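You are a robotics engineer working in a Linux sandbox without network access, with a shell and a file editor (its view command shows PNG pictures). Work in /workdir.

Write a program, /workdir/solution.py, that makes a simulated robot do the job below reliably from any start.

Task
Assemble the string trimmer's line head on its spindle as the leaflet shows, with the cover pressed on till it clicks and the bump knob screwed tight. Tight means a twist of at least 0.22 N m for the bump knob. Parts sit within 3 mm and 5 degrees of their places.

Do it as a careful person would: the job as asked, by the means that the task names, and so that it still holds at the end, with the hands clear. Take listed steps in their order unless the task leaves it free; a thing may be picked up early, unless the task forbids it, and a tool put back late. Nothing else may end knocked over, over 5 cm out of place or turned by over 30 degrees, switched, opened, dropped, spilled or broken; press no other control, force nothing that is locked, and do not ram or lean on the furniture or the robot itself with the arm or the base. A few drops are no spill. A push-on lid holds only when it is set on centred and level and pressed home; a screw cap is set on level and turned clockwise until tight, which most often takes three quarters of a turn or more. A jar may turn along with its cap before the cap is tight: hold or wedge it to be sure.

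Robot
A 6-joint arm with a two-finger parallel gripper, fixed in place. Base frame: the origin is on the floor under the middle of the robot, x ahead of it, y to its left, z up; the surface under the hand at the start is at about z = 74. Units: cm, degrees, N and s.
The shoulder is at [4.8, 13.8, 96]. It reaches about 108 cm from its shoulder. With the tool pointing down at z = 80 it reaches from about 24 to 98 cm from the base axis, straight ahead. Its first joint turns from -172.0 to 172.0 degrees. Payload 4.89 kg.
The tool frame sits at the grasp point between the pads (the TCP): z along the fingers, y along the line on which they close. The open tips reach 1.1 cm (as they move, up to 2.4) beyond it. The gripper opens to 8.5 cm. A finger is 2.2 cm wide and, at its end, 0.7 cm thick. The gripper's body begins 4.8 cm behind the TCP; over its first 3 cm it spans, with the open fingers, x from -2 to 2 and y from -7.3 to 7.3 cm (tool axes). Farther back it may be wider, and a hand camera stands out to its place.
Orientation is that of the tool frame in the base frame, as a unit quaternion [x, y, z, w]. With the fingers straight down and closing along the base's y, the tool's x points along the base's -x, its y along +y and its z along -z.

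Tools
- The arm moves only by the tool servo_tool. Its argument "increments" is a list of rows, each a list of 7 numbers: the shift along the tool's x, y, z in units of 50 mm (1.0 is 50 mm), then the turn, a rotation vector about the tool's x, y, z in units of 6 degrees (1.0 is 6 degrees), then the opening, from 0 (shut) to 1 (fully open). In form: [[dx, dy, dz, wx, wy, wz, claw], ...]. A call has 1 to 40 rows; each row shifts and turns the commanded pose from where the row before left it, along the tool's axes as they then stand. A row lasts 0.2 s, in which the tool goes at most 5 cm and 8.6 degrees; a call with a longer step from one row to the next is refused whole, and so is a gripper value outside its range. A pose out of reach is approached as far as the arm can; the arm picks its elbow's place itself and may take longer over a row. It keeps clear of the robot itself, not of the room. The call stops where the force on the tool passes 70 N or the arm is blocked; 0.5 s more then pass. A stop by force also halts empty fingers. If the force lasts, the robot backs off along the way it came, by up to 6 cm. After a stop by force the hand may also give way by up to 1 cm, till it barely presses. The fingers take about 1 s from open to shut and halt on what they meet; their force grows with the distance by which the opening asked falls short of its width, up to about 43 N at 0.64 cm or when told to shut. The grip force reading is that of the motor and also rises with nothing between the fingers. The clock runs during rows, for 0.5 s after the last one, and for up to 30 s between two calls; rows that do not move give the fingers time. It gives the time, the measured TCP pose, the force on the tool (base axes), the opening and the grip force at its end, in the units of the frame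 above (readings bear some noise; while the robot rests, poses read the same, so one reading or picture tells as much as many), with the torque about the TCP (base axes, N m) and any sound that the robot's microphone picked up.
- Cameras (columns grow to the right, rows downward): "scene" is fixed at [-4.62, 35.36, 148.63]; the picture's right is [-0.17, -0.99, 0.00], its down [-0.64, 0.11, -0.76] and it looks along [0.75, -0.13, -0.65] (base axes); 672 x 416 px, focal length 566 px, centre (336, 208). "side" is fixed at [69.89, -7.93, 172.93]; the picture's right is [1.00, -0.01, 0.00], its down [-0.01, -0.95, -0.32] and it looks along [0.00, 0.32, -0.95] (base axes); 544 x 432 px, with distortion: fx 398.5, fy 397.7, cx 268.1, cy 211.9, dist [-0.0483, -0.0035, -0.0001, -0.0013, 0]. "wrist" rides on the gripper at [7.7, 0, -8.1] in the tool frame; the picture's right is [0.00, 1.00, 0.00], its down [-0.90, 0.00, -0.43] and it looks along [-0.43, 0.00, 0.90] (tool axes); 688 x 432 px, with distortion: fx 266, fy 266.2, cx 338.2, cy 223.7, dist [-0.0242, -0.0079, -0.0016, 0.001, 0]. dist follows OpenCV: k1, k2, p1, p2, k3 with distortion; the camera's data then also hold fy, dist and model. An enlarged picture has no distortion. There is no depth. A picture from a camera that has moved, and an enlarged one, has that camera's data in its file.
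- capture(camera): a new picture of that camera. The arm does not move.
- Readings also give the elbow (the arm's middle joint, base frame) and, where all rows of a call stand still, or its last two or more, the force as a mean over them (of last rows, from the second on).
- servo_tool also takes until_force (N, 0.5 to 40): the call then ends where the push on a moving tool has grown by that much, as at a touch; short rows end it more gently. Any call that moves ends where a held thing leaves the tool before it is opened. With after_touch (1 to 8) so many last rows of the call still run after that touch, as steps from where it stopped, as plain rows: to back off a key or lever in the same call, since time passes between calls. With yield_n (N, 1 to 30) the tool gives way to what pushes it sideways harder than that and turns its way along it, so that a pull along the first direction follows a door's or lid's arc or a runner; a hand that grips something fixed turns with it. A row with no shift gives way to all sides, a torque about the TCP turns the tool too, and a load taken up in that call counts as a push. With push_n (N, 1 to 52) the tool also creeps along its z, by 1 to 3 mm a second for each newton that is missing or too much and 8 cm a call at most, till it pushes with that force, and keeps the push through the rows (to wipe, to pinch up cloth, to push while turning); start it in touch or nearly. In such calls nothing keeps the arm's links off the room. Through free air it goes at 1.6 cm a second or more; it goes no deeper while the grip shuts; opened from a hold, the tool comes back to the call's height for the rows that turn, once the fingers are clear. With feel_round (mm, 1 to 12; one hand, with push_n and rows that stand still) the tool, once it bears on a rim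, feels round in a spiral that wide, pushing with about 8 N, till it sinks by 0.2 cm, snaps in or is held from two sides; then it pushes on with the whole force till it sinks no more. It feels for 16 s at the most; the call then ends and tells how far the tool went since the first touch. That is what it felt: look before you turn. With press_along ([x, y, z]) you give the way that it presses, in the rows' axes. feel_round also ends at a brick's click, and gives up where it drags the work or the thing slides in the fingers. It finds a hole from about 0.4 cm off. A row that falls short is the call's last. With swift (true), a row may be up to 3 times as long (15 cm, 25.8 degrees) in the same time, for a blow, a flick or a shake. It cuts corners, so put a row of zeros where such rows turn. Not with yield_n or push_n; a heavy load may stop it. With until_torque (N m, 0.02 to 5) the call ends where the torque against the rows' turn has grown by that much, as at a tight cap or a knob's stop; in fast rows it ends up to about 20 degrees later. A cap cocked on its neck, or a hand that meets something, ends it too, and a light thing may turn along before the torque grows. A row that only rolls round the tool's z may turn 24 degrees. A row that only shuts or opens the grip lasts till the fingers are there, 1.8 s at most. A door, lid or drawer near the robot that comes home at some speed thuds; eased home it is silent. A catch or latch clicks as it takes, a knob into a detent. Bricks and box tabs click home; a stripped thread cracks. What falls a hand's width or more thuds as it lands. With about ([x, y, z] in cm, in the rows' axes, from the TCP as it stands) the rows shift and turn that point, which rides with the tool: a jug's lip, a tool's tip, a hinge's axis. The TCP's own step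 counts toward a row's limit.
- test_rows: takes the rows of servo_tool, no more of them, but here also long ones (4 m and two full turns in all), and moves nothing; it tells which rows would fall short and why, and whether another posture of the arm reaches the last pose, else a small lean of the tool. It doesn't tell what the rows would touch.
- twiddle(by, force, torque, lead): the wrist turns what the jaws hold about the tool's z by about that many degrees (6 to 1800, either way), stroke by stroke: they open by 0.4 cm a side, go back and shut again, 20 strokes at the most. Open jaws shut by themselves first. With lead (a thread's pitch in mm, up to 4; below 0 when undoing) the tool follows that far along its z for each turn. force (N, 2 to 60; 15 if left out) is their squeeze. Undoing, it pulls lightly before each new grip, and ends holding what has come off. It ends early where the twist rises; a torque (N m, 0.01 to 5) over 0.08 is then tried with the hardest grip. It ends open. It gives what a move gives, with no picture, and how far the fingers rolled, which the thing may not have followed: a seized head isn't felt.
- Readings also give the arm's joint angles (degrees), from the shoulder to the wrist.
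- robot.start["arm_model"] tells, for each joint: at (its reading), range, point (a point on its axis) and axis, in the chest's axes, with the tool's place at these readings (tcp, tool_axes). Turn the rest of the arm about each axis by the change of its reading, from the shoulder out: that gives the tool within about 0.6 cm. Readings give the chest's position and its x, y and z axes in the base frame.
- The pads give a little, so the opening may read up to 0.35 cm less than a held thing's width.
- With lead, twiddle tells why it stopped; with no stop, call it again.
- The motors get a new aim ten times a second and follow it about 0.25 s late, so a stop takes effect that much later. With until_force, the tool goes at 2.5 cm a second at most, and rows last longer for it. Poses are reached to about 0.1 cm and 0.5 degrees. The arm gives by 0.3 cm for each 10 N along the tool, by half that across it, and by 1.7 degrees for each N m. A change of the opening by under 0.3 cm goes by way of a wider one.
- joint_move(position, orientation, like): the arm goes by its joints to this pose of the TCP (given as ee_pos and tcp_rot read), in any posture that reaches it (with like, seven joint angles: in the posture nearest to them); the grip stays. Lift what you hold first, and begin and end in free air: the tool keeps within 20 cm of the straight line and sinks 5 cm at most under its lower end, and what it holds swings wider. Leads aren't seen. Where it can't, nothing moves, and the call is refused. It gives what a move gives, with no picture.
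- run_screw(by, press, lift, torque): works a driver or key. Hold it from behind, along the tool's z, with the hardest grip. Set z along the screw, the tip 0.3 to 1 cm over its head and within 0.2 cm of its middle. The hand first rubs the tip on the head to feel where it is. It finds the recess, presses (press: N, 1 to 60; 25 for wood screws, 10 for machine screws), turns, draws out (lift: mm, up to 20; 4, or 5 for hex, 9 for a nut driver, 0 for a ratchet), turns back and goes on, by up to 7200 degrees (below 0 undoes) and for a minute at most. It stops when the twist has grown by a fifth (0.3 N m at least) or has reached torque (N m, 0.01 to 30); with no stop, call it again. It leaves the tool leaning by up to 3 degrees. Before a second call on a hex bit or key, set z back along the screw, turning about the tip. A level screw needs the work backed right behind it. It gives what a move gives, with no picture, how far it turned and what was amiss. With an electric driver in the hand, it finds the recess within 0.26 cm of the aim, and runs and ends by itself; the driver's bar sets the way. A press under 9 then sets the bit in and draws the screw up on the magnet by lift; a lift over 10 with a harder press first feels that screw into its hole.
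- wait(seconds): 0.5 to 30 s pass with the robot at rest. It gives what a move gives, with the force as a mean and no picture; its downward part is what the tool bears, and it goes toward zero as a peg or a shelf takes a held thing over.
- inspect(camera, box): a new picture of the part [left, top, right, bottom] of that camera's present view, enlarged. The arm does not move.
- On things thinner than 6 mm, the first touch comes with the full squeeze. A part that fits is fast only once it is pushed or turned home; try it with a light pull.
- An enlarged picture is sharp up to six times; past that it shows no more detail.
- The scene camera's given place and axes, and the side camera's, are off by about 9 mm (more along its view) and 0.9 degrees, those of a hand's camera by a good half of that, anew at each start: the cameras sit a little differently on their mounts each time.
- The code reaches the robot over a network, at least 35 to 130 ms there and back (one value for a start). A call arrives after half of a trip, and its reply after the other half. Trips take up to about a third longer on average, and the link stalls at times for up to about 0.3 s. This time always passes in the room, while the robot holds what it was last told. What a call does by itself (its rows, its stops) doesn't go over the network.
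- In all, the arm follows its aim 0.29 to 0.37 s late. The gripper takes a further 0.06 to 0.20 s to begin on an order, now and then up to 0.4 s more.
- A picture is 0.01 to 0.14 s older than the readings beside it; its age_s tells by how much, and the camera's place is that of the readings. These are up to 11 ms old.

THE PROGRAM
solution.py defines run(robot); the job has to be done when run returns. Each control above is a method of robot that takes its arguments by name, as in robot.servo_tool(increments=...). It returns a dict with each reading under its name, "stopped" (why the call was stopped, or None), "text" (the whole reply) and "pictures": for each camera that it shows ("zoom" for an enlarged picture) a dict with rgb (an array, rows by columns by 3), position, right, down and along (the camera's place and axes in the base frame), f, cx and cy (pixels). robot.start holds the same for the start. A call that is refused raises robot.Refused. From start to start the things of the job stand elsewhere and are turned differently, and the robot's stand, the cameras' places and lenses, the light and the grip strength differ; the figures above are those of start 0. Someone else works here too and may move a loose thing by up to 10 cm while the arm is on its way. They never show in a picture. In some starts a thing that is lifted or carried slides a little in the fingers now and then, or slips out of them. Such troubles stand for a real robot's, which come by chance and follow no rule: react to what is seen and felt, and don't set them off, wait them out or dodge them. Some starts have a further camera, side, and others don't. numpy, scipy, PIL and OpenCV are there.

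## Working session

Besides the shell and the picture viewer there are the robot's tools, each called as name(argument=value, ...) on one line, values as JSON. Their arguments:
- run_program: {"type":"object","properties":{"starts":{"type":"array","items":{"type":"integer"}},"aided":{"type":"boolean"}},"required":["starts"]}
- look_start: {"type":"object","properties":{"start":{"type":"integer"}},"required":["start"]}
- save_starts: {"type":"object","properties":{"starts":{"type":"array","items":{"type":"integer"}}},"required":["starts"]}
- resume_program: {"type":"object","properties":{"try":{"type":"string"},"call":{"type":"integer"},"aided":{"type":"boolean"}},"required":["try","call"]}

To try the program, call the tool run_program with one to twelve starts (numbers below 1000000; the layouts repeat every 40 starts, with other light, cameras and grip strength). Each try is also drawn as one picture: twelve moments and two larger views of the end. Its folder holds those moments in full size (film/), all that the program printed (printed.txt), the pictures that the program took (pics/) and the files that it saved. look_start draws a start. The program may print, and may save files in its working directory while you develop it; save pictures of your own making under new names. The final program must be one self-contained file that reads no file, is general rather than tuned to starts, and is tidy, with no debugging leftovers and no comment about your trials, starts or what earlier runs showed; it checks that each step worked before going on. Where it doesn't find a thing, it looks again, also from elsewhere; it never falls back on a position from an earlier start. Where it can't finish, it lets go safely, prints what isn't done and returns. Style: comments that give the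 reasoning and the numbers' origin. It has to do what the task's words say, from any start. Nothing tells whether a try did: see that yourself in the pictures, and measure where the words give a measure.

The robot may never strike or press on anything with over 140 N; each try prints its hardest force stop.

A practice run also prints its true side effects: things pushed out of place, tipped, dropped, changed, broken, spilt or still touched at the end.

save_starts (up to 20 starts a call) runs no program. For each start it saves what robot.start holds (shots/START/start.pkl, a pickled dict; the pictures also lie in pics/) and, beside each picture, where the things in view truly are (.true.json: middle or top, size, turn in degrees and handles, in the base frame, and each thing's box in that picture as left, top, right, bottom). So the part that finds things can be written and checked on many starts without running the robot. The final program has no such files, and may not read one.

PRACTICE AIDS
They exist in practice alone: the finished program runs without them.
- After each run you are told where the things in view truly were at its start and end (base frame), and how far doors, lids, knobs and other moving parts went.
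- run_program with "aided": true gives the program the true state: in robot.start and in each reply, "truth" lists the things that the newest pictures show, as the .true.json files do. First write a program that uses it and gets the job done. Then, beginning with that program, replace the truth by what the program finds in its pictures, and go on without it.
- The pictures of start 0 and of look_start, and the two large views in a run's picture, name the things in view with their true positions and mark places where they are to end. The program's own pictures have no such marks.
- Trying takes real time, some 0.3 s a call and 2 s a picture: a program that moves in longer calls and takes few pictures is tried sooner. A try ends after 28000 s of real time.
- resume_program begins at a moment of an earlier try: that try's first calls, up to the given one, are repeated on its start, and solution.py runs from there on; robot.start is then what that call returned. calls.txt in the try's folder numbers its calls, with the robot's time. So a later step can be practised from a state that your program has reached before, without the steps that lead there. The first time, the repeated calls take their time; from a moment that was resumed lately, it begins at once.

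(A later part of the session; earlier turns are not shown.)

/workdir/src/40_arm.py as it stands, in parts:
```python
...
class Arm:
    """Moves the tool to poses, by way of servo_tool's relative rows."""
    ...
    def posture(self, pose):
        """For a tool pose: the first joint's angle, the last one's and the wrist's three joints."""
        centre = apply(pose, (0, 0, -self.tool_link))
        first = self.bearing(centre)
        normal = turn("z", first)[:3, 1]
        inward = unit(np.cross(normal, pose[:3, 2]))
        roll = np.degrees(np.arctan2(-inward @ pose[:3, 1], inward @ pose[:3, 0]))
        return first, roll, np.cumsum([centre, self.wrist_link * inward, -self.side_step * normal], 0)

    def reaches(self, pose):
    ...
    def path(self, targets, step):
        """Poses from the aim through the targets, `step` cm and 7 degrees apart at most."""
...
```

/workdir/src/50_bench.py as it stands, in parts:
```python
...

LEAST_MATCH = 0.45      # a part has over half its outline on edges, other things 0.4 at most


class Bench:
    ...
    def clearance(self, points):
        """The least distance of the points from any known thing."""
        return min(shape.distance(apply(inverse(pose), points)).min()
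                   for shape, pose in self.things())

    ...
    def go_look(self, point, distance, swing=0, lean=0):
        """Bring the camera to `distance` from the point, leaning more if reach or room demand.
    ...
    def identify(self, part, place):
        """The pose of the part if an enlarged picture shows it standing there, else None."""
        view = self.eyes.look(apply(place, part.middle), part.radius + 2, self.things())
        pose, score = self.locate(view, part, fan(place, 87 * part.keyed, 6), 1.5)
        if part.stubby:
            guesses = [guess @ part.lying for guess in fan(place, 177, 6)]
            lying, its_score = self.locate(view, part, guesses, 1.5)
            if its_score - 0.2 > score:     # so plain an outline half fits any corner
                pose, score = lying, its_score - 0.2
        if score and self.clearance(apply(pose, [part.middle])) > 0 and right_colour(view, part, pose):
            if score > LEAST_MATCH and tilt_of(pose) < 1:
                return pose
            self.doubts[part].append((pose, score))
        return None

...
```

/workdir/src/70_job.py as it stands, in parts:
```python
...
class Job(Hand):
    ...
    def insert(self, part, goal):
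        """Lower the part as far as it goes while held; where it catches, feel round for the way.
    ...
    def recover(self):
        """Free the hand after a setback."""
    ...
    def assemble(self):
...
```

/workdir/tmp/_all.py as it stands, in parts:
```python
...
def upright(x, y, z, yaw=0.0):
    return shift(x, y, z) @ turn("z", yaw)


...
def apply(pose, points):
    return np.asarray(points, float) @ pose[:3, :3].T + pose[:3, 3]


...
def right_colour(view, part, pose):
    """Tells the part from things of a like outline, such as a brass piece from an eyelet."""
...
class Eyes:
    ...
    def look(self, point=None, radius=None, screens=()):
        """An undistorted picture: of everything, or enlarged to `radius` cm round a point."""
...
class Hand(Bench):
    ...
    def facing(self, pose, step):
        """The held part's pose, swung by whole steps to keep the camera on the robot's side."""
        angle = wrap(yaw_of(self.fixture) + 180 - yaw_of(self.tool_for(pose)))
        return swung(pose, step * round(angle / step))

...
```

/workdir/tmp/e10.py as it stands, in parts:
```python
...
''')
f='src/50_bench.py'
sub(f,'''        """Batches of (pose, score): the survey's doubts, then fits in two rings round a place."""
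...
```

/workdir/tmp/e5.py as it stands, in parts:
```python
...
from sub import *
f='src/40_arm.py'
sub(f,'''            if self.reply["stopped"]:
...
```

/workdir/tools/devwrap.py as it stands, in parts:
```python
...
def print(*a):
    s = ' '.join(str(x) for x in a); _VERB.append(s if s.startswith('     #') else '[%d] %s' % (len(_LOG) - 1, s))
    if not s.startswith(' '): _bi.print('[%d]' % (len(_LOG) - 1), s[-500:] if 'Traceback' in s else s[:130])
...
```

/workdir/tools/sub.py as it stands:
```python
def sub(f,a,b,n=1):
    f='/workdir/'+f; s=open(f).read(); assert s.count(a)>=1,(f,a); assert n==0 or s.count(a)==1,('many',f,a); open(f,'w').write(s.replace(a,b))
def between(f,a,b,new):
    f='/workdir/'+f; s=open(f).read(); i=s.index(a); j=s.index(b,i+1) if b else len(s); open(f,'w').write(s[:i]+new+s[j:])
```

```bash
cd /workdir && cat src/70_job.py; echo ------; cat tools/devwrap.py; echo -----; cat tools/dropper.py; echo ----; cat tools/resume.py; echo ----; cat tools/mkresume.py; cat tools/sub.py
```

```text
# --------------------------------------------------------------------- job

MOST_TRIES = 6      # for one part


class Job(Hand):
    def __init__(self, robot):
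        super().__init__(robot)
        self.todo = [HOUSING, EYELET, EYELET, SPRING, SPOOL, COVER, KNOB]
        self.last_place = None      # where the part in work was last known to be

    def lacks(self, part):
        return [kind for kind, _ in self.loose].count(part) < self.todo.count(part)

    def find(self, part):
        """The pose of a loose part, which from now on no longer counts as an obstacle."""
        if self.lacks(part):
            self.survey(self.todo)
        if self.lacks(part):
            self.hunt(part, self.last_place)
        if part not in dict(self.loose):
            self.mistaken = []
            raise Setback(f"the {part.name} was not found")
        _, pose = self.loose.pop([kind for kind, _ in self.loose].index(part))
        self.last_place = pose
        if tilt_of(pose) < 0.1 and self.clearance(apply(raised(pose, 0.3), part.hull)) < 0:
            slanted = self.examine(part, pose)      # one side rests on something
            return pose if slanted is None else slanted
        return pose

    def fetch(self, part):
        """Take the part up properly, if need be by way of a better place on the bench."""
        for _ in range(4):
            self.pick(part, self.find(part))
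            if not self.hold.regrips:
                return
            self.set_down()
        raise Setback(f"the {part.name} cannot be held properly")

    def goal(self, part):
        """Where the held part belongs; for an eyelet, the nearest empty slot."""
        if part is not EYELET:
            return self.facing(self.fixture @ upright(0, 0, part.seat, 90), 180 if part.keyed else 1)
        housing, latest = self.mounted[0][1], self.mounted[-1][1]
        slots = [housing @ shift(side * SLOT_RADIUS, 0, part.seat - DISC_Z) for side in SIDES]
        empty = [slot for slot in slots if apart(slot, latest) > 1]
        return self.facing(min(empty, key=lambda slot: apart(slot, self.arm.pose)), 180)

    def insert(self, part, goal):
        """Lower the part as far as it goes while held; where it catches, feel round for the way.

        An eyelet slides the last stretch by itself, as the fingers would meet the rim. The
        cover may come to rest on its catches, and the knob does on the thread's start.
        """
        short = {EYELET: 1.3, COVER: 0.2, KNOB: 0.88}.get(part, 0.17)
        high = part.entry - part.seat
        self.arm.lower(self.tool_for(raised(goal, high + 0.35)))
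        for attempt in range(10):
            if attempt % 2:
                self.arm.press(8, feel_round=3)
            else:       # line it up out of contact, as it may have shifted in the fingers
                self.arm.settle(self.tool_for(raised(goal, high + 0.35)))
                self.arm.lower(self.tool_for(raised(goal, short - 0.4)), step=0.2)
            high = self.height(self.watch_hold()) - part.seat
            if high < short:
                return
        raise Setback(f"the {part.name} would not go in")

    def latch(self):
        """Press the cover home. If no click is heard, a light pull tells whether it holds."""
        for force in (20, 35):
            self.arm.press(force)
            if "snap" in self.arm.heard or self.arm.lower(raised(self.arm.pose, 1.5), 4, step=0.1):
                return
        raise Setback("the cover did not click on")

    def screw(self, goal):
        """Turn the knob down its M8 x 1.25 thread, about six turns, to well over 0.22 N m."""
        arm = self.arm
        arm.press(8, [[0, 0, 0, 0, 0, 1.4]] * 14)       # a third of a turn starts the thread
        for _ in range(8):
            arm.note(self.robot.twiddle(by=600, force=30, torque=0.35, lead=1.25))
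            arm.aim, arm.opening, self.part = arm.pose, arm.width, None
            if "rose to the torque" in str(arm.reply["stopped"]):
                return
            grip = apply(goal, (0, 0, 0.6 + tip_reach(KNOB.width)))
            arm.settle(shift(*grip) @ fingers_down(yaw_of(arm.pose) + 180), 0.1)
        raise Setback("the knob did not get tight")

    def check_seat(self, part, goal):
        """The part's pose if pictures from two or more sides show it at its goal, else None."""
        self.arm.opening = FULL_OPEN
        shape, screens = (EYELET_TOP, []) if part is EYELET else (part, self.things())
        views = []
        for swing, lean in ((-45, 10), (45, 10), (0, 20), (0, -17)):
            self.go_look(apply(self.fixture, (0, 0, 7.5)), 20, swing, lean)
            views.append(self.eyes.look(apply(goal, part.middle), part.radius + 1, screens))
            if len(views) > 1:
                rough, _ = match(views, shape, [raised(goal, 0.5)], 0.3, 0.05, rise=0.7)
                pose, found = best_fit(views, shape, [goal, rough],
                                       (0.1, 0.1, 0.3, 0, 0, 3 * part.keyed))
                if found > 0.55 and max(apart(pose, goal), abs(pose - goal)[2, 3]) < 0.3:
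                    return raised(pose, goal[2, 3] - pose[2, 3])
        return None

    def fit(self, part):
        self.fetch(part)
        goal = self.goal(part)
        top = part.entry if part is EYELET else SPINDLE_Z
        self.carry(raised(goal, top - part.seat + 1.5))
        self.arm.heard = ""
        self.insert(part, goal)
        if part is COVER:
            self.latch()
        if part is KNOB:
            self.screw(goal)
        self.release()
        self.last_place = goal
        pose = self.check_seat(part, goal)
        if pose is None:
            raise Setback(f"the {part.name} is not seen in its place")
        self.mounted.append((part, pose))

    def recover(self):
        """Free the hand after a setback."""
        if self.part and self.arm.width > self.hold.width / 2:
            return self.set_down()
        if self.part:
            self.part, self.last_place = None, self.arm.pose
        if self.height(self.arm.pose) < 16:
            self.arm.move(backed(self.arm.pose, 4), step=1.5)

    def assemble(self):
        self.find_fixture()
        self.find_leaflet()
        self.last_place, setbacks = self.fixture, 0
        while self.todo:
            try:
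                if setbacks:
                    self.recover()
                self.fit(self.todo[0])
                self.todo.pop(0)
                setbacks = 0
            except (Setback, self.robot.Refused) as why:
                setbacks += 1
                if setbacks == MOST_TRIES:
                    raise
                print(f"Trying again: {why}")


def run(robot):
    job = Job(robot)
    try:
        job.assemble()
        print("The line head is assembled, with the cover latched and the knob tight.")
    except (Setback, robot.Refused) as why:
        print(f"Gave up: {why}. Not done: {', '.join(part.name for part in job.todo)}.")
    with contextlib.suppress(Setback, robot.Refused):
        if job.fixture is not None:
            job.recover()
            job.go_look(job.fixture[:3, 3], 42)     # the hand ends well clear
------


# ---- development logging (not part of the final program)
import pickle as _pk, time as _time, traceback as _tb
np.set_printoptions(precision=3, suppress=True, linewidth=200)
_LOG = []; _EV = []; _TRUTH = []
import builtins as _bi
_VERB = []
def print(*a):
    s = ' '.join(str(x) for x in a); _VERB.append(s if s.startswith('     #') else '[%d] %s' % (len(_LOG) - 1, s))
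    if not s.startswith(' '): _bi.print('[%d]' % (len(_LOG) - 1), s[-500:] if 'Traceback' in s else s[:130])
class _Proxy:
    def __init__(s, robot):
        s._r = robot; s.start = robot.start; s.Refused = robot.Refused
        _LOG.append(('start', {}, s._strip(robot.start)))
    def _strip(s, r):
        r2 = dict(r)
        if 'truth' in r: _TRUTH[:] = r['truth']
        for p in r.get('pictures', {}).values(): p['call'] = len(_LOG)
        r2['pictures'] = {k: {a: b for a, b in p.items() if a != 'rgb'} for k, p in r.get('pictures', {}).items()}
        return r2
    def __getattr__(s, name):
        def f(**kw):
            r = getattr(s._r, name)(**kw)
            _LOG.append((name, kw, s._strip(r)))
            if 'ee_pos' in r and (r['stopped'] or len(kw) > 1 or 'heard' in r or 'out of reach' in r['text']):
                ex = {k: v for k, v in r.items() if k not in ('time','ee_pos','tcp_rot','wrist_force','ft_torque','gripper_width','gripper_force','joint angles','elbow','chest position','chest axes','text','pictures','truth','stops so far') and v and not k.startswith(('joints allow', 'stopped in'))}
                print('     #%d t%.0f' % (len(_LOG) - 1, r['time']), name[:5], {k: (np.round(v, 2).tolist()) for k, v in kw.items() if k != 'increments'}, r['ee_pos'], 'F', r['wrist_force'], 'w', r['gripper_width'], str(ex)[:260])
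            return r
        return f
def _P(p): return '(%.2f %.2f %.2f y%.1f t%.1f)' % (*p[:3, 3], yaw_of(p), tilt_of(p))
_vinit = View.__init__
def _vi(self, picture, *a, **k):
    _vinit(self, picture, *a, **k); self.call = picture.get('call')
View.__init__ = _vi
_match, _refine = match, refine
def _nm(s): return getattr(s, 'name', type(s).__name__.lower())
def match(views, shape, guesses, *a, **k):
    p, s = _match(views, shape, guesses, *a, **k)
    _EV.append(dict(kind='match', calls=[v.call for v in views], shape=_nm(shape), guess=guesses[0], pose=p, score=s, cam=[(v.pose, v.focal) for v in views], where=[f.name for f in _tb.extract_stack()[-5:-1]]))
    return p, s
def refine(views, shape, pose, *a, **k):
    p, s = _refine(views, shape, pose, *a, **k)
    m = _EV[-1]['score'] if _EV and _EV[-1]['kind'] == 'match' else -1
    _EV.append(dict(kind='refine', calls=[v.call for v in views], shape=_nm(shape), guess=pose, pose=p, score=s, match=m, args=(a, k), cam=[(v.pose, v.focal) for v in views], where=[f.name for f in _tb.extract_stack()[-5:-1]]))
    return p, s
_run = run
def run(robot):
    t = _time.process_time()
    try: _run(_Proxy(robot))
    except Exception: print(_tb.format_exc())
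    finally:
        print('cpu', round(_time.process_time() - t, 1), 'calls', len(_LOG), 'time', [r['time'] for n, k, r in _LOG if 'time' in r][-1])
        open('verbose.txt', 'w').write('\n'.join(_VERB) + '\n')
        _pk.dump((_LOG, _EV), open('log.pkl', 'wb'))
_cal = Bench.calibrate
def _cal2(self, guess):
    ok = _cal(self, guess); _EV.append(dict(kind='cal', mount=self.eyes.mount, fix=self.fixture, furniture=[p for s, p in self.furniture]))
    print(' CAL' if ok else 'CAL', ok, _P(self.fixture), [_P(inverse(self.fixture) @ p) for s, p in self.furniture[1:]])
    return ok
Bench.calibrate = _cal2
_sur = Bench.survey
def _sur2(self, *a, **k):
    n = len(_LOG); r = _sur(self, *a, **k)
    print('   survey', len(_LOG) - n, 'calls', ' '.join('%s(%.0f,%.0f)' % (p.name, *(inverse(self.fixture) @ q)[:2, 3]) + (' TILT %.0f' % tilt_of(q) if tilt_of(q) > 1 else '') for p, q in self.loose))
    return r
Bench.survey = _sur2
_fit = Job.fit
def _fit2(self, part):
    print(' FIT', part.name); _EV.append(dict(kind='fit', call=len(_LOG), shape=part.name)); return _fit(self, part)
Job.fit = _fit2
_ph = Hand.plan_hold
def _ph2(self, part, pose):
    h = _ph(self, part, pose)
    if h is None: return print("   no hold", apply(inverse(self.fixture) @ pose, part.middle).round(1), tilt_of(pose).round())
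    t = pose @ h.tool
    print('   hold lean %.0f swing %.0f w %.1f room %.2f regrips %s' % (180 - tilt_of(t), wrap(yaw_of(t) + 180 - yaw_of(self.fixture)), h.width, self.clearance(apply(t, hand_points(h.opening))), h.regrips)); return h
Hand.plan_hold = _ph2
_fl = Bench.find_leaflet
def _fl2(self):
    _fl(self); print(' leaflet' if self.furniture[1:] else 'NO LEAFLET', [_P(inverse(self.fixture) @ p) for s, p in self.furniture[1:]]); _EV.append(dict(kind='leaflet', furniture=[p for s, p in self.furniture]))
Bench.find_leaflet = _fl2
_wh = Hand.watch_hold
def _wh2(self):
    h = self.held; n = len(_EV); p = _wh(self); d = (self.held - h)[:3, 3]; a = np.degrees(rotvec(self.held @ inverse(h)))
    print('   watch', self.part.name, 'h%.2f' % self.height(p), d.round(2), a.round(1), [round(float(e['score']), 2) for e in _EV[n:]], 'SLID' if abs(d).max() > 0.1 or abs(a).max() > 1 else ''); return p
Hand.watch_hold = _wh2
_cs = Job.check_seat
def _cs2(self, part, goal):
    n = len(_EV); p = _cs(self, part, goal); e = max((e for e in _EV[n:] if e['kind'] == 'refine'), key=lambda e: e['score'])
    print('   seat', part.name, (e['pose'] - goal)[:3, 3].round(2), round(e['score'], 2), p is not None); return p
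Job.check_seat = _cs2
_ex = Bench.examine
def _ex2(self, part, guess):
    n = len(_EV); p = _ex(self, part, guess); F = lambda q: '%s t%.0f' % (apply(inverse(self.fixture) @ q, part.middle).round(1), tilt_of(q))
    print('   examine' if p is None else 'examine', part.name, F(guess), '->', F(_EV[-1]['pose']), [round(float(e['score']), 2) for e in _EV[n:]]); return p
Bench.examine = _ex2
-----


# ---- development: open the fingers at a random point of a carry
_DROP = dict(armed=None, done={}, rng=None, p=0.6, lo=0.2, hi=0.85)
_px = _Proxy.__getattr__
def _px2(s, name):
    f = _px(s, name)
    if name != 'servo_tool': return f
    def g(**kw):
        job = _DROP['armed']
        if job is None: return f(**kw)
        _DROP['armed'] = None; rows = [list(r) for r in kw['increments']]; part = job.part
        k = int(len(rows) * _DROP['rng'].uniform(_DROP['lo'], _DROP['hi']))
        rows = rows[:k + 3] + [[0.0] * 7, [0.0] * 7]
        for r in rows[k:]: r[6] = (job.hold.width + 0.8) / 8.5
        f(increments=rows); r = dict(f(increments=[[0.0] * 7] * 6))
        r['stopped'] = 'test drop'
        T = [t for c in ('scene', 'wrist') for t in _px(s, 'capture')(camera=c).get('truth', []) if t['name'].endswith(part.name)]
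        T = {tuple(t['centre']): t for t in T}.values()
        print('DROP', part.name, k, len(kw['increments']), [(apply(inverse(job.fixture), t['centre']).round(1).tolist(), t['tilt']) for t in T if part is not EYELET or abs(t['centre'][2] - 81.2) > 0.05])
        return r
    return g
_Proxy.__getattr__ = _px2
_carry = Hand.carry
def _carry2(self, pose):
    if _DROP['rng'] is None: _DROP['rng'] = np.random.default_rng(int(self.robot.start['pictures']['scene']['rgb'].sum()))
    key = len(self.mounted)
    if key not in _DROP['done'] and not self.hold.regrips:
        _DROP['done'][key] = 1
        if _DROP['rng'].random() < _DROP['p']: _DROP['armed'] = self
    return _carry(self, pose)
Hand.carry = _carry2
_pr = print
def print(*a):
    _pr(*((' ',) + a if 'test drop' in str(a) else a))
----


# ---- development: restore the state of an earlier try
import base64 as _b64
_STATES = _pk.loads(_b64.b64decode('gASVplcAAAAAAABdlCh9lCiMA2tleZSMFm51bXB5Ll9jb3JlLm11bHRpYXJyYXmUjAxfcmVjb25zdHJ1Y3SUk5SMBW51bXB5lIwHbmRhcnJheZSTlEsAhZRDAWKUh5RSlChLAUsDhZRoBowFZHR5cGWUk5SMAmY4lImIh5RSlChLA4wBPJROTk5K////< truncated 18515 characters >AAAAARwAAAAAAAAAAZV2UKEfAHyj1wo9cKUc/4ZmZmZmZmkcAAAAAAAAAAGVdlChHwB8o9cKPXClHP+GZmZmZmZpHAAAAAAAAAABlXZQoR0AVmZmZmZmaR0ADcKPXCj1xR0BFNwo9cKPXZV2UKEdAG7hR64UeuEdARJCj1wo9cUdAQjHrhR64UmVdlChHwBcKPXCj1wpHQETQo9cKPXFHQEIx64UeuFJlXZQoR8AVcKPXCj1xR0BJ0KPXCj1xR0A6ZmZmZmZmZWWMBGF4aXOUXZQoXZQoRwAAAAAAAAAARwAAAAAAAAAARz/wAAAAAAAAZV2UKEe/7/lyR0U470c/pEZzgdfb9UcAAAAAAAAAAGVdlChHAAAAAAAAAABHAAAAAAAAAABHAAAAAAAAAABlXZQoR7/v+XJHRTjvRz+kRnOB19v1RwAAAAAAAAAAZV2UKEc/7/lyR0U470e/pEZzgdfb9UcAAAAAAAAAAGVdlChHv6RGc4HX2/VHv+/5ckdFOO9Hv0bwBo24usdlXZQoRz9DqSowVTJhRz9DqSowVTJhR7/wAAAAAAAAZWWMBnNsaWRlc5RdlCiJiYmJiYmJZYwDdGNwlF2UKEfAFWZmZmZmZkdASdHrhR64UkdAKGFHrhR64WWMCXRvb2xfYXhlc5RdlChdlChHv/AAAAAAAABHvxo24uscQy1Hv0OpKjBVMmFlXZQoR78aNuLrHEMtRz/wAAAAAAAARz9DqSowVTJhZV2UKEc/Q6kqMFUyYUc/Q6kqMFUyYUe/8AAAAAAAAGVldXVqFgEAAIwLMDE5X3N0YXJ0NTWUdX2UKGgCaAVoCEsAhZRoCoeUUpQoSwFLA4WUaBKJQxgpXI/C9QhSQNejcD0KFz9AUrgehetRVkCUdJRiaBdoBWgISwCFlGgKh5RSlChLAUsHhZRoD4wCZjiUiYiHlFKUKEsDaBNOTk5K/////0r/////SwB0lGKJQzhl4aYbymbDv8VywlGkfsA/NS+Ljbbd8L/mS0bEe5SBvwSlMOsQtme/ZsE7du/vYD+znrIgPw5WP5R0lGJoIl2UKGgFaAhLAIWUaAqHlFKUKEsBSwRLBIaUatsDAACJQ4CWJOn2NqnmP7CG3ZACmOa/AAAAAAAAAAB842IfbwRSQLCG3ZACmOY/liTp9jap5j8AAAAAAAAAANmRr9Z1Mj9AAAAAAAAAAAAAAAAAAAAAAAEAAAAAAPA/IwQLwEZ9UkAAAAAAAAAAAAAAAAAA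AAAAAAAAAAAAAAAAAAAAAADwP5R0lGJoBWgISwCFlGgKh5RSlChLAUsESwSGlGrbAwAAiUOAkL3hmrYc5T/G17dPOUTlv7+K+Vx5c9Y/suFJYqcgV0BQHYTg9sbiP4W0G2c36ec/n05XC9H30z89UmfY0FZIQHhQJHTSC96/AAAAAAAAAAAHJ21PG0HsPyMEC8BGfVJAAAAAAAAAAAAAAAAAAAAAAAAAAAAAAAAAAAAAAAAA8D+UdJRiZWgwXZQojAdob3VzaW5nlGgFaAhLAIWUaAqHlFKUKEsBSwRLBIaUatsDAACJQ4BhDAvFi4fmv469PV6Vuea/AAAAAAAAAABZILb3bANSQI69PV6VueY/YQwLxYuH5r8AAAAAAAAAAJbOlFrHND9AAAAAAAAAAAAAAAAAAAAAAAEAAAAAAPA/jirDjom8U0AAAAAAAAAAAAAAAAAAAAAAAAAAAAAAAAAAAAAAAADwP5R0lGKGlIwGZXllbGV0lGgFaAhLAIWUaAqHlFKUKEsBSwRLBIaUatsDAACJQ4APFm+tLNDmP//3WFircOY/AAAAAAAAAAC5gPYVLSNRQP/3WFircOa/DxZvrSzQ5j8AAAAAAAAAAOXgkYZGX0FAAAAAAAAAAAAAAAAAAAAAAAEAAAAAAPA/S/COTwAGVEAAAAAAAAAAAAAAAAAAAAAAAAAAAAAAAAAAAAAAAADwP5R0lGKGlIwGZXllbGV0lGgFaAhLAIWUaAqHlFKUKEsBSwRLBIaUatsDAACJQ4A3Sz+7n8DmPzVnLYxvgOY/AAAAAAAAAAAIBm0kCedSQDVnLYxvgOa/N0s/u5/A5j8AAAAAAAAAAAqRqgH0pztAAAAAAAAAAAAAAAAAAAAAAAEAAAAAAPA/rkHY7GIFVEAAAAAAAAAAAAAAAAAAAAAAAAAAAAAAAAAAAAAAAADwP5R0lGKGlGVoWn2UKIwHc3RvcHBlZJROjAR0aW1llEcAAAAAAAAAAIwGZWVfcG9zlF2UKEdATBwo9cKPXEfAIJmZmZmZmkdAW+HrhR64UmWMB3RjcF9yb3SUXZQoRwAAAAAAAAAARz/wAAAAAAAARwAAAAAAAAAARwAAAAAAAAAAZYwLd3Jpc3RfZm9yY2WUXZQoRz/gAAAAAAAARz/ZmZmZmZmaR7+5mZmZmZmaZYwJZnRfdG9ycXVllF2UKEe/hHrhR64Ue0c/lHrhR64Ue0e/nrhR64UeuGWMDWdyaXBwZXJfd2lkdGiUR0Ag+uFHrhR7jA1ncmlwcGVyX2ZvcmNllEc/uZmZmZmZmowMam9pbnQgYW5nbGVzlF2UKEfAOLMzMzMzM0cAAAAAAAAAAEcAAAAAAAAAAEdAV4ZmZmZmZkdAV4ZmZmZmZkdAVoAAAAAAAEfAOLMzMzMzM2WMBWVsYm93lF2UKEdAGMKPXCj1w0c/4euFHrhR7EdAYVlHrhR64WWMDmNoZXN0IHBvc2l0aW9ulF2UKEc/lHrhR64Ue0c/hHrhR64Ue0dAV/64UeuFH2WMCmNoZXN0IGF4ZXOUXZQoXZQoRz/wAAAAAAAARz8qNuLrHEMtRwAAAAAAAAAAZV2UKEe/Kjbi6xxDLUc/8AAAAAAAAEcAAAAAAAAAAGVdlChHAAAAAAAAAABHAAAAAAAAAABHP/AAAAAAAABlZYwIcGljdHVyZXOUfZQojAVzY2VuZZR9lCiMCHBvc2l0aW9ulGgFaAhLAIWUaAqHlFKUKEsBSwOFlGrbAwAAiUMYXI/C9ShcG0B7FK5H4TpLQMP1KFyPSmJAlHSUYowFcmlnaHSUaAVoCEsAhZRoCoeUUpQoSwFLA4WUatsDAACJQxgYldQJaCLcv+eMKO0Nvuy/AAAAAAAAAACUdJRijARkb3dulGgFaAhLAIWUaAqHlFKUKEsBSwOFlGrbAwAAiUMY7nw/NV664787AU2EDU/TP6HWNO84Ree/lHSUYowFYWxvbmeUaAVoCEsAhZRoCoeUUpQoSwFLA4WUatsDAACJQxgQ6bevA+fkPy7/If32ddS/SS7/If325b+UdJRiaJNHQH0QAAAAAACMAmN4lEdAdQAAAAAAAIwCY3mUR0BqAAAAAAAAjAVhZ2Vfc5RHP664UeuFHriMBGNhbGyUSwB1jAV3cmlzdJR9lCiMCHBvc2l0aW9ulGgFaAhLAIWUaAqHlFKUKEsBSwOFlGrbAwAAiUMYPQrXo3A9SED2KFyPwnUgwGZmZmZm5l1AlHSUYowFcmlnaHSUaAVoCEsAhZRoCoeUUpQoSwFLA4WUatsDAACJQxhhMlUwKqkzvwAAAAAAAPA/LUMc6+I2Or+UdJRijARkb3dulGgFaAhLAIWUaAqHlFKUKEsBSwOFlGrbAwAAiUMYiIVa07zj7D/8qfHS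TWJAPw5Pr5RliNs/lHSUYowFYWxvbmeUaAVoCEsAhZRoCoeUUpQoSwFLA4WUatsDAACJQxgOT6+UZYjbPy1DHOviNiq/iIVa07zj7L+UdJRiaJNHQHCgAAAAAACMAmN4lEdAdSMzMzMzM4wCY3mUR0Br9mZmZmZmjAJmeZRHQHCjMzMzMzOMBGRpc3SUaAVoCEsAhZRoCoeUUpQoSwFLBYWUatsDAACJQyiAt0CC4seYv3ZxGw3gLYC/LUMc6+I2Wr/8qfHSTWJQPwAAAAAAAAAAlHSUYowFbW9kZWyUjAZyYWRpYWyUjAVhZ2Vfc5RHP6DlYEGJN0xqQAQAAEsAdYwEc2lkZZR9lCiMCHBvc2l0aW9ulGgFaAhLAIWUaAqHlFKUKEsBSwOFlGrbAwAAiUMY7FG4HoXrTECPwvUoXE8yQM3MzMzMXGZAlHSUYowFcmlnaHSUaAVoCEsAhZRoCoeUUpQoSwFLA4WUatsDAACJQxgukKD4MeboP0Mc6+I2GuS/AAAAAAAAAACUdJRijARkb3dulGgFaAhLAIWUaAqHlFKUKEsBSwOFlGrbAwAAiUMYio7k8h/S47/pt68D54zovwyTqYJRScW/lHSUYowFYWxvbmeUaAVoCEsAhZRoCoeUUpQoSwFLA4WUatsDAACJQxiNl24Sg8C6P3EbDeAtkMA/PL1SliGO77+UdJRiaJNHQHyTMzMzMzOMAmN4lEdAcMGZmZmZmowCY3mUR0BqfMzMzMzNjAJmeZRHQHyDMzMzMzOMBGRpc3SUaAVoCEsAhZRoCoeUUpQoSwFLBYWUatsDAACJQyhfKcsQx7qov3npJjEIrGy/LUMc6+I2Gr+U9gZfmExVvwAAAAAAAAAAlHSUYowFbW9kZWyUjAZyYWRpYWyUjAVhZ2Vfc5RHP7gQYk3S8apqQAQAAEsAdXWMCWFybV9tb2RlbJR9lCiMAmF0lF2UKEfAOK4UeuFHrke/nrhR64UeuEcAAAAAAAAAAEdAV4XCj1wo9kdAV4UeuFHrhUdAVn9cKPXCj0fAOLCj1wo9cWWMBXJhbmdllF2UKF2UKEfAZUAAAAAAAEdAZUAAAAAAAGVdlChHwFfAAAAAAABHQFwAAAAAAABlXZQoRwAAAAAAAAAARwAAAAAAAAAAZV2UKEdAAAAAAAAAAEdAZIAAAAAAAGVdlChHwFCAAAAAAABHQHEQAAAAAABlXZQoR8BlQAAAAAAAR0BlQAAAAAAAZV2UKEfAZeAAAAAAAEdAZeAAAAAAAGVljAVwb2ludJRdlChdlChHQBgAAAAAAABHAAAAAAAAAABHAAAAAAAAAABlXZQoR0AnhR64UeuFR0ApFHrhR64URwAAAAAAAAAAZV2UKEdAJ4UeuFHrhUdAKRR64UeuFEcAAAAAAAAAAGVdlChHQBkUeuFHrhRHP+TMzMzMzM1HQEVAAAAAAABlXZQoR0BE5mZmZmZmR8AvXCj1wo9cR0BD3XCj1wo9ZV2UKEdAR4zMzMzMzUfAEI9cKPXCj0dAQ91wo9cKPWVdlChHQEwYUeuFHrhHwCCj1wo9cKRHQD264UeuFHtlZYwEYXhpc5RdlChdlChHAAAAAAAAAABHAAAAAAAAAABHP/AAAAAAAABlXZQoRz/aufVZs9B9Rz/tE0BOpKjBRwAAAAAAAAAAZV2UKEcAAAAAAAAAAEcAAAAAAAAAAEcAAAAAAAAAAGVdlChHP9q59Vmz0H1HP+0TQE6kqMFHAAAAAAAAAABlXZQoR7/aufVZs9B9R7/tE0BOpKjBRwAAAAAAAAAAZV2UKEe/7RNATqSowUc/2rn1WbPQfUe/Ojbi6xxDLWVdlChHPzo24uscQy1HAAAAAAAAAABHv/AAAAAAAABlZYwGc2xpZGVzlF2UKImJiYmJiYlljAN0Y3CUXZQoR0BMGZmZmZmaR8Ago9cKPXCkR0AvD1wo9cKPZYwJdG9vbF9heGVzlF2UKF2UKEe/8AAAAAAAAEe/Gjbi6xxDLUe/Ojbi6xxDLWVdlChHvxo24uscQy1HP/AAAAAAAABHAAAAAAAAAABlXZQoRz86NuLrHEMtRwAAAAAAAAAAR7/wAAAAAAAAZWV1dWoWAQAAjAswMTlfc3RhcnQ1NpR1fZQoaAJoBWgISwCFlGgKh5RSlChLAUsDhZRoEolDGEjhehSu91NAH4XrUbi+QkAzMzMzM1NWQJR0lGJoF2gFaAhLAIWUaAqHlFKUKEsBSweFlGgPjAJmOJSJiIeUUpQoSwNoE05OTkr/////Sv////9LAHSUYolDOO+m8j+XlMs/227ByUtYeb/Rs7GUxorsv14QISPTNXK/JVPQt6+MZz+u+qCMohl8P8SL6jX7SUA/lHSUYmgiXZQoaAVoCEsAhZRoCoeU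UpQoSwFLBEsEhpRqzQQAAIlDgBOAeRoseeY/F17JZMzH5r8AAAAAAAAAAHPunQ+ZAVJAF17JZMzH5j8TgHkaLHnmPwAAAAAAAAAA8vMP6g0hQ0AAAAAAAAAAAAAAAAAAAAAA////////7z+lvb1hiH5SQAAAAAAAAAAAAAAAAAAAAAAAAAAAAAAAAAAAAAAAAPA/lHSUYmgFaAhLAIWUaAqHlFKUKEsBSwRLBIaUas0EAACJQ4Bcu9rZeEXjP8//XEe3Zue/ajdi5lh+1D+L+FellaxXQNdfevt8qeQ/7xoSsoDT5T/nYukI8fjVP9kprtPlH0pAdlAkdNIL3r8AAAAAAAAAAAUnbU8bQew/pb29YYh+UkAAAAAAAAAAAAAAAAAAAAAAAAAAAAAAAAAAAAAAAADwP5R0lGJlaDBdlCiMB2hvdXNpbmeUaAVoCEsAhZRoCoeUUpQoSwFLBEsEhpRqzQQAAIlDgK6aMZjbxOa/bAgJzSZ85r8AAAAAAAAAACg8c02Z/1FAbQgJzSZ85j+umjGY28TmvwAAAAAAAAAA765f+h0nQ0AAAAAAAAAAAAAAAAAAAAAA////////7z/3sZ3InbtTQAAAAAAAAAAAAAAAAAAAAAAAAAAAAAAAAAAAAAAAAPA/lHSUYoaUjAZleWVsZXSUaAVoCEsAhZRoCoeUUpQoSwFLBEsEhpRqzQQAAIlDgHopvjuWtuY/k/Z1KJGK5j8AAAAAAAAAABXyvAoAGlFAlPZ1KJGK5r96Kb47lrbmPwAAAAAAAAAAKHVEPLXjREAAAAAAAAAAAAAAAAAAAAAA////////7z+4CQtFowhUQAAAAAAAAAAAAAAAAAAAAAAAAAAAAAAAAAAAAAAAAPA/lHSUYoaUjAZleWVsZXSUaAVoCEsAhZRoCoeUUpQoSwFLBEsEhpRqzQQAAIlDgEe4HyIKw+a/ImoX/v195r8AAAAAAAAAAAeEUssi6FJAI2oX/v195j9HuB8iCsPmvwAAAAAAAAAAV8SYcj9mQUAAAAAAAAAAAAAAAAAAAAAA////////7z8jLgtjvgJUQAAAAAAAAAAAAAAAAAAAAAAAAAAAAAAAAAAAAAAAAPA/lHSUYoaUjAZzcHJpbmeUaAVoCEsAhZRoCoeUUpQoSwFLBEsEhpRqzQQAAIlDgCdXeeFrh+Y/Zepr+7S55r8AAAAAAAAAACielvswCFJAZupr+7S55j8nV3nha4fmPwAAAAAAAAAApaa6KMofQ0AAAAAAAAAAAAAAAAAAAAAA////////7z+ACNRSPtNTQAAAAAAAAAAAAAAAAAAAAAAAAAAAAAAAAAAAAAAAAPA/lHSUYoaUjAVzcG9vbJRoBWgISwCFlGgKh5RSlChLAUsESwSGlGrNBAAAiUOAYQ4g3w185j8g0WQ29MTmvwAAAAAAAAAAJmmhqTEBUkAg0WQ29MTmP2AOIN8NfOY/AAAAAAAAAAA/0LPrChxDQAAAAAAAAAAAAAAAAAAAAAD////////vP2tJSPxj8VNAAAAAAAAAAAAAAAAAAAAAAAAAAAAAAAAAAAAAAAAA8D+UdJRihpRlaFp9lCiMB3N0b3BwZWSUTowEdGltZZRHAAAAAAAAAACMBmVlX3Bvc5RdlChHQEkQo9cKPXFHQDTFHrhR64VHQFxK4UeuFHtljAd0Y3Bfcm90lF2UKEcAAAAAAAAAAEc/8AAAAAAAAEcAAAAAAAAAAEcAAAAAAAAAAGWMC3dyaXN0X2ZvcmNllF2UKEc/4zMzMzMzM0c/2ZmZmZmZmkc/5mZmZmZmZmWMCWZ0X3RvcnF1ZZRdlChHv4R64UeuFHtHv4R64UeuFHtHP4R64UeuFHtljA1ncmlwcGVyX3dpZHRolEdAIQo9cKPXCowNZ3JpcHBlcl9mb3JjZZRHAAAAAAAAAACMDGpvaW50IGFuZ2xlc5RdlChHQCKZmZmZmZpHwAjMzMzMzM1HAAAAAAAAAABHQFemZmZmZmZHQFbmZmZmZmZHQFaAAAAAAABHQCKZmZmZmZpljAVlbGJvd5RdlChHQA0euFHrhR9HP99cKPXCj1xHQGFKj1wo9cNljA5jaGVzdCBwb3NpdGlvbpRdlChHv4R64UeuFHtHv4R64UeuFHtHQFgAAAAAAABljApjaGVzdCBheGVzlF2UKF2UKEc/8AAAAAAAAEcAAAAAAAAAAEcAAAAAAAAAAGVdlChHAAAAAAAAAABHP/AAAAAAAABHAAAAAAAAAABlXZQoRwAAAAAAAAAARwAAAAAAAAAARz/wAAAAAAAAZWWMCHBpY3R1cmVzlH2UKIwFc2NlbmWUfZQojAhwb3NpdGlvbpRoBWgISwCFlGgKh5RSlChLAUsDhZRqzQQAAIlDGArXo3A9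ulNA7FG4HoVrL8CkcD0K13tkQJR0lGKMBXJpZ2h0lGgFaAhLAIWUaAqHlFKUKEsBSwOFlGrNBAAAiUMYqDXNO07R7z//snvysFC7PwAAAAAAAAAAlHSUYowEZG93bpRoBWgISwCFlGgKh5RSlChLAUsDhZRqzQQAAIlDGB/0bFZ9rrY/78nDQq1p6r/Xo3A9Ctfhv5R0lGKMBWFsb25nlGgFaAhLAIWUaAqHlFKUKEsBSwOFlGrNBAAAiUMYEFg5tMh2rr+Uh4Va07zhP1R0JJf/kOq/lHSUYmiTR0B/CZmZmZmajAJjeJRHQHUAAAAAAACMAmN5lEdAagAAAAAAAIwFYWdlX3OURz+87ZFocrAhjARjYWxslEsAdYwFd3Jpc3SUfZQojAhwb3NpdGlvbpRoBWgISwCFlGgKh5RSlChLAUsDhZRqzQQAAIlDGOxRuB6FK0VAUrgehevRNECuR+F6FE5eQJR0lGKMBXJpZ2h0lGgFaAhLAIWUaAqHlFKUKEsBSwOFlGrNBAAAiUMYlPYGX5hMVb8AAAAAAADwP5LLf0i/fV0/lHSUYowEZG93bpRoBWgISwCFlGgKh5RSlChLAUsDhZRqzQQAAIlDGIiFWtO84+w/LUMc6+I2Oj8OT6+UZYjbP5R0lGKMBWFsb25nlGgFaAhLAIWUaAqHlFKUKEsBSwOFlGrNBAAAiUMYDk+vlGWI2z8vbqMBvAViP4iFWtO84+y/lHSUYmiTR0BwoAAAAAAAjAJjeJRHQHUjMzMzMzOMAmN5lEdAa/ZmZmZmZowCZnmUR0BwozMzMzMzjARkaXN0lGgFaAhLAIWUaAqHlFKUKEsBSwWFlGrNBAAAiUMogLdAguLHmL92cRsN4C2Avy1DHOviNlq//Knx0k1iUD8AAAAAAAAAAJR0lGKMBW1vZGVslIwGcmFkaWFslIwFYWdlX3OURz/Ao9cKPXCkakIFAABLAHWMBHNpZGWUfZQojAhwb3NpdGlvbpRoBWgISwCFlGgKh5RSlChLAUsDhZRqzQQAAIlDGIXrUbgeJUVAH4XrUbh+Q0CamZmZmTlmQJR0lGKMBXJpZ2h0lGgFaAhLAIWUaAqHlFKUKEsBSwOFlGrNBAAAiUMYnKIjufyHxL8v3SQGgZXvvwAAAAAAAAAAlHSUYowEZG93bpRoBWgISwCFlGgKh5RSlChLAUsDhZRqzQQAAIlDGCEf9GxWfe6/T0ATYcPTwz8SFD/G3LXQv5R0lGKMBWFsb25nlGgFaAhLAIWUaAqHlFKUKEsBSwOFlGrNBAAAiUMYA3gLJCh+0D/5oGez6nOlv4iFWtO84+6/lHSUYmiTR0B3TmZmZmZmjAJjeJRHQHDBmZmZmZqMAmN5lEdAanzMzMzMzYwCZnmUR0B3QZmZmZmajARkaXN0lGgFaAhLAIWUaAqHlFKUKEsBSwWFlGrNBAAAiUMoXynLEMe6qL956SYxCKxsvy1DHOviNhq/lPYGX5hMVb8AAAAAAAAAAJR0lGKMBW1vZGVslIwGcmFkaWFslIwFYWdlX3OURz+64UeuFHrhakIFAABLAHV1jAlhcm1fbW9kZWyUfZQojAJhdJRdlChHQCKPXCj1wo9HwAi4UeuFHrhHAAAAAAAAAABHQFepmZmZmZpHQFblwo9cKPZHQFaAo9cKPXFHQCKAAAAAAABljAVyYW5nZZRdlChdlChHwGVAAAAAAABHQGVAAAAAAABlXZQoR8BXwAAAAAAAR0BcAAAAAAAAZV2UKEcAAAAAAAAAAEcAAAAAAAAAAGVdlChHQAAAAAAAAABHQGSAAAAAAABlXZQoR8BQgAAAAAAAR0BxEAAAAAAAZV2UKEfAZUAAAAAAAEdAZUAAAAAAAGVdlChHwGXgAAAAAABHQGXgAAAAAABlZYwFcG9pbnSUXZQoXZQoR0AYAAAAAAAARwAAAAAAAAAARwAAAAAAAAAAZV2UKEdADj1wo9cKPUdAKz1wo9cKPUcAAAAAAAAAAGVdlChHQA49cKPXCj1HQCs9cKPXCj1HAAAAAAAAAABlXZQoR0ANCj1wo9cKRz/UeuFHrhR7R0BFOFHrhR64ZV2UKEdARSZmZmZmZkdAGo9cKPXCj0dARK9cKPXCj2VdlChHQEQgAAAAAABHQDMrhR64UexHQESvXCj1wo9lXZQoR0BJEKPXCj1xR0A0x64UeuFIR0A/YUeuFHrhZWWMBGF4aXOUXZQoXZQoRwAAAAAAAAAARwAAAAAAAAAARz/wAAAAAAAAZV2UKEe/xKIznA6+4Ec/75SvTw2ETUcAAAAAAAAAAGVdlChHAAAAAAAAAABHAAAAAAAAAABHAAAAAAAAAABlXZQoR7/EojOcDr7gRz/vlK9PDYRNRwAAAAAAAAAAZV2UKEc/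xKIznA6+4Ee/75SvTw2ETUcAAAAAAAAAAGVdlChHv++Ur08NhE1Hv8SiM5wOvuBHv0BiTdLxqfxlXZQoRz9AYk3S8an8R78qNuLrHEMtR7/wAAAAAAAAZWWMBnNsaWRlc5RdlCiJiYmJiYmJZYwDdGNwlF2UKEdASRCj1wo9cUdANMeuFHrhSEdAMSuFHrhR7GWMCXRvb2xfYXhlc5RdlChdlChHv/AAAAAAAABHvzo24uscQy1Hv0BiTdLxqfxlXZQoR786NuLrHEMtRz/wAAAAAAAAR78qNuLrHEMtZV2UKEc/QGJN0vGp/Ee/Kjbi6xxDLUe/8AAAAAAAAGVldXVqFgEAAIwLMDE5X3N0YXJ0NTKUdWUu'))
_run3 = run
def run(robot):
    r = robot.servo_tool(increments=[[0.0] * 7])
    S = min(_STATES, key=lambda s: np.linalg.norm(s['key'] - r['ee_pos']))
    start = dict(S['start']); start.update({k: v for k, v in r.items() if k not in ('pictures',)})
    for p in start['pictures'].values(): p['rgb'] = np.zeros((432, 688, 3), np.uint8)
    class R:
        def __getattr__(s, n): return start if n == 'start' else getattr(robot, n)
    def ff(self):
        self.eyes.mount = S['mount']; self.fixture = S['fur'][0]; self.furniture = list(zip((FIXTURE, LEAFLET), S['fur']))
        _EV.append(dict(kind='cal', mount=self.eyes.mount, fix=self.fixture)); _EV.append(dict(kind='leaflet', furniture=S['fur'], mounted=S['mounted']))
        for n, p in S['mounted']: self.mounted.append((self.todo.pop(0), p))
        self.todo = [p for p in self.todo if _ALL or p is self.todo[0]]
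        self.eyes.look(); self.lost_at = self.arm.pose; self.arm.opening = 0
    Job.find_fixture = ff; Job.find_leaflet = lambda self: None
    _f = Job.fit
    def fit(self, part):
        _f(self, part)
        if self.todo.count(part) == 1: del self.todo[1:]
    Job.fit = fit
    _run3(R())
_ALL = True
MOST_TRIES = 2
----
"""writes tools/resume.py: restores the Job state of earlier tries, keyed by the hand's position at the call."""
import sys; sys.path.insert(0,'/workdir/tools')
from lib import *
import base64
S=[]
for spec in sys.argv[1:]:
    name,call=spec.split(':'); call=int(call); r=Run(name)
    fur=[e for e in r.ev if e['kind']=='leaflet'][0]['furniture']
    mounted=[]; ev=[e for e in r.ev if e['kind']=='refine' and 'check_seat' in e['where'] and e['calls'][-1]<call]
    for c in sorted({e['calls'][0] for e in ev}):
        e=max((e for e in ev if e['calls'][0]==c),key=lambda e:e['score']); mounted.append((e['shape'].replace('shape','eyelet'),e['pose']))
    st=dict(r.log[0][2]); st.pop('truth',None); st.pop('text')
    S.append(dict(key=np.array(r.reading(call)['ee_pos']),mount=r.mount,fur=fur,mounted=mounted,start=st,name=name))
open('/workdir/tools/resume.py','w').write('''

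# ---- development: restore the state of an earlier try
import base64 as _b64
_STATES = _pk.loads(_b64.b64decode(%r))
_run3 = run
def run(robot):
    r = robot.servo_tool(increments=[[0.0] * 7])
    S = min(_STATES, key=lambda s: np.linalg.norm(s['key'] - r['ee_pos']))
    start = dict(S['start']); start.update({k: v for k, v in r.items() if k not in ('pictures',)})
    for p in start['pictures'].values(): p['rgb'] = np.zeros((432, 688, 3), np.uint8)
    class R:
        def __getattr__(s, n): return start if n == 'start' else getattr(robot, n)
    def ff(self):
        self.eyes.mount = S['mount']; self.fixture = S['fur'][0]; self.furniture = list(zip((FIXTURE, LEAFLET), S['fur']))
        _EV.append(dict(kind='cal', mount=self.eyes.mount, fix=self.fixture)); _EV.append(dict(kind='leaflet', furniture=S['fur'], mounted=S['mounted']))
        for n, p in S['mounted']: self.mounted.append((self.todo.pop(0), p))
        self.todo = [p for p in self.todo if _ALL or p is self.todo[0]]
        self.eyes.look(); self.lost_at = self.arm.pose; self.arm.opening = 0
    Job.find_fixture = ff; Job.find_leaflet = lambda self: None
    _f = Job.fit
    def fit(self, part):
        _f(self, part)
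        if self.todo.count(part) == 1: del self.todo[1:]
    Job.fit = fit
    _run3(R())
_ALL = True
MOST_TRIES = 2
''' % base64.b64encode(pickle.dumps(S)).decode())
def sub(f,a,b,n=1):
    f='/workdir/'+f; s=open(f).read(); assert s.count(a)>=1,(f,a); assert n==0 or s.count(a)==1,('many',f,a); open(f,'w').write(s.replace(a,b))
def between(f,a,b,new):
    f='/workdir/'+f; s=open(f).read(); i=s.index(a); j=s.index(b,i+1) if b else len(s); open(f,'w').write(s[:i]+new+s[j:])
```

```bash
cd /workdir && cat > tmp/e11.py <<'EOF'
import sys; sys.path.insert(0,'/workdir/tools')
from sub import *
sub('src/40_arm.py','''        return first, roll, np.cumsum([centre, self.wrist_link * inward, -self.side_step * normal], 0)
''','''        links = [centre, self.wrist_link * inward, -self.side_step * normal]
        return first, roll, np.cumsum(links, 0)
''')
sub('src/50_bench.py','''        if score and self.clearance(apply(pose, [part.middle])) > 0 and right_colour(view, part, pose):
''','''        unclaimed = self.clearance(apply(pose, [part.middle])) > 0
        if score and unclaimed and right_colour(view, part, pose):
''')
sub('src/50_bench.py','''LEAST_MATCH = 0.45      # a part has over half its outline on edges, other things 0.4 at most
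''','''LEAST_MATCH = 0.45      # a part has over half its outline on edges, other things seldom over 0.4
''')
sub('src/70_job.py','''            return self.facing(self.fixture @ upright(0, 0, part.seat, 90), 180 if part.keyed else 1)
''','''            on_pins = self.fixture @ upright(0, 0, part.seat, 90)
            return self.facing(on_pins, 180 if part.keyed else 1)
''')
sub('src/70_job.py','''            except (Setback, self.robot.Refused) as why:
                setbacks += 1
''','''            except Exception as why:        # also a refused call, or a fit with nothing to go on
                setbacks += 1
''')
between('src/70_job.py','\n\ndef run(robot):',None,'''
    def withdraw(self):
        """Put down what is still held and take the hand well clear."""
        for _ in range(3 * (self.fixture is not None)):
            with contextlib.suppress(Setback, self.robot.Refused):
                self.recover()
                return self.go_look(self.fixture[:3, 3], 42)


def run(robot):
    job = Job(robot)
    try:
        job.assemble()
        print("The line head is assembled, with the cover latched and the knob tight.")
    except Exception as why:        # whatever went wrong, the hand still has to be freed
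        print(f"Gave up: {why}. Not done: {', '.join(part.name for part in job.todo)}.")
    job.withdraw()
''')
EOF
python tmp/e11.py
cat > tools/deaf.py <<'EOF'


# ---- development: no sounds, and blank start pictures
_note = Arm.note
def _note2(self, reply):
    _note(self, reply); self.heard = ""
Arm.note = _note2
_run4 = run
def run(robot):
    for p in robot.start['pictures'].values(): p['rgb'] = np.full_like(p['rgb'], 90)
    _run4(robot)
_la = Job.latch
def _la2(self):
    print('LATCH'); 
    try: _la(self); print('latched')
    except Setback: print('not latched'); self.eyes.look(); self.robot.capture(camera='scene'); raise SystemExit
Job.latch = _la2
EOF
python build.py devwrap deaf; grep -n -B3 -A6 "snap" runs/032_start80/verbose.txt | cut -c1-220 | head -30; grep -n -B3 -A3 "snap" runs/032_start83/verbose.txt | cut -c1-220 | head -30
```

```text
1523 lines
61-     #183 t314 servo {'until_force': 5} [83.92, 23.71, 77.24] F [0.1, 0.5, 0.1] w 7.03 {}
62-[188]    watch cover h12.29 [-0.   -0.   -0.01] [0. 0. 0.] [0.81, 0.81, 0.29, 0.79] 
63-     #189 t324 servo {'until_force': 5} [68.52, 27.59, 86.71] F [-0.8, -1.2, -0.2] w 5.07 {}
64:     #190 t326 servo {'until_force': 5} [68.52, 27.53, 84.85] F [-0.3, -0.7, 4.1] w 5.07 {'heard': 'snap'}
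65-[191]    watch cover h7.62 [-0.   -0.   -0.01] [ 0. -0.  0.] [0.76, 0.75, 0.32, 0.65] 
66-     #192 t329 servo {'push_n': 20} [68.53, 27.57, 84.64] F [-2.7, -3.5, 20.3] w 5.0 {'mean force': [-2.01, -1.44, 15.7]}
67-[198]    seat cover [-0.04 -0.01 -0.02] 0.93 True
68-[198]  FIT knob
69-[198]    hold lean 0 swing 0 w 4.1 room 4.38 regrips 0
70-     #201 t349 servo {'until_force': 5} [67.44, 11.83, 79.1] F [0.6, 0.1, -0.8] w 6.09 {}
81-     #218 t364 servo {'until_force': 5} [47.01, 65.2, 77.14] F [-0.7, -0.6, -0.4] w 7.11 {}
82-[223]    watch cover h12.39 [ 0.   -0.    0.02] [-0. -0. -0.] [0.84, 0.84, 0.34, 0.88] 
83-     #224 t372 servo {'until_force': 5} [34.05, 62.99, 86.64] F [-0.3, 0.5, -0.4] w 5.17 {}
84:     #229 t380 servo {'until_force': 5} [34.03, 62.98, 84.77] F [0.0, 0.5, 0.5] w 5.17 {'stopped': "stopped in row 11: the force on the tool changed by as much as was asked; the commanded pose now lies on the row's li
85-[230]    watch cover h7.59 [ 0.   -0.    0.01] [-0. -0. -0.] [0.78, 0.74, 0.39, 0.64] 
86-     #231 t382 servo {'push_n': 20} [34.01, 63.0, 84.64] F [-2.0, -4.2, 19.3] w 5.17 {'mean force': [-2.07, -3.26, 15.86]}
87-[237]    seat cover [ 0.03  0.03 -0.06] 0.94 True
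```

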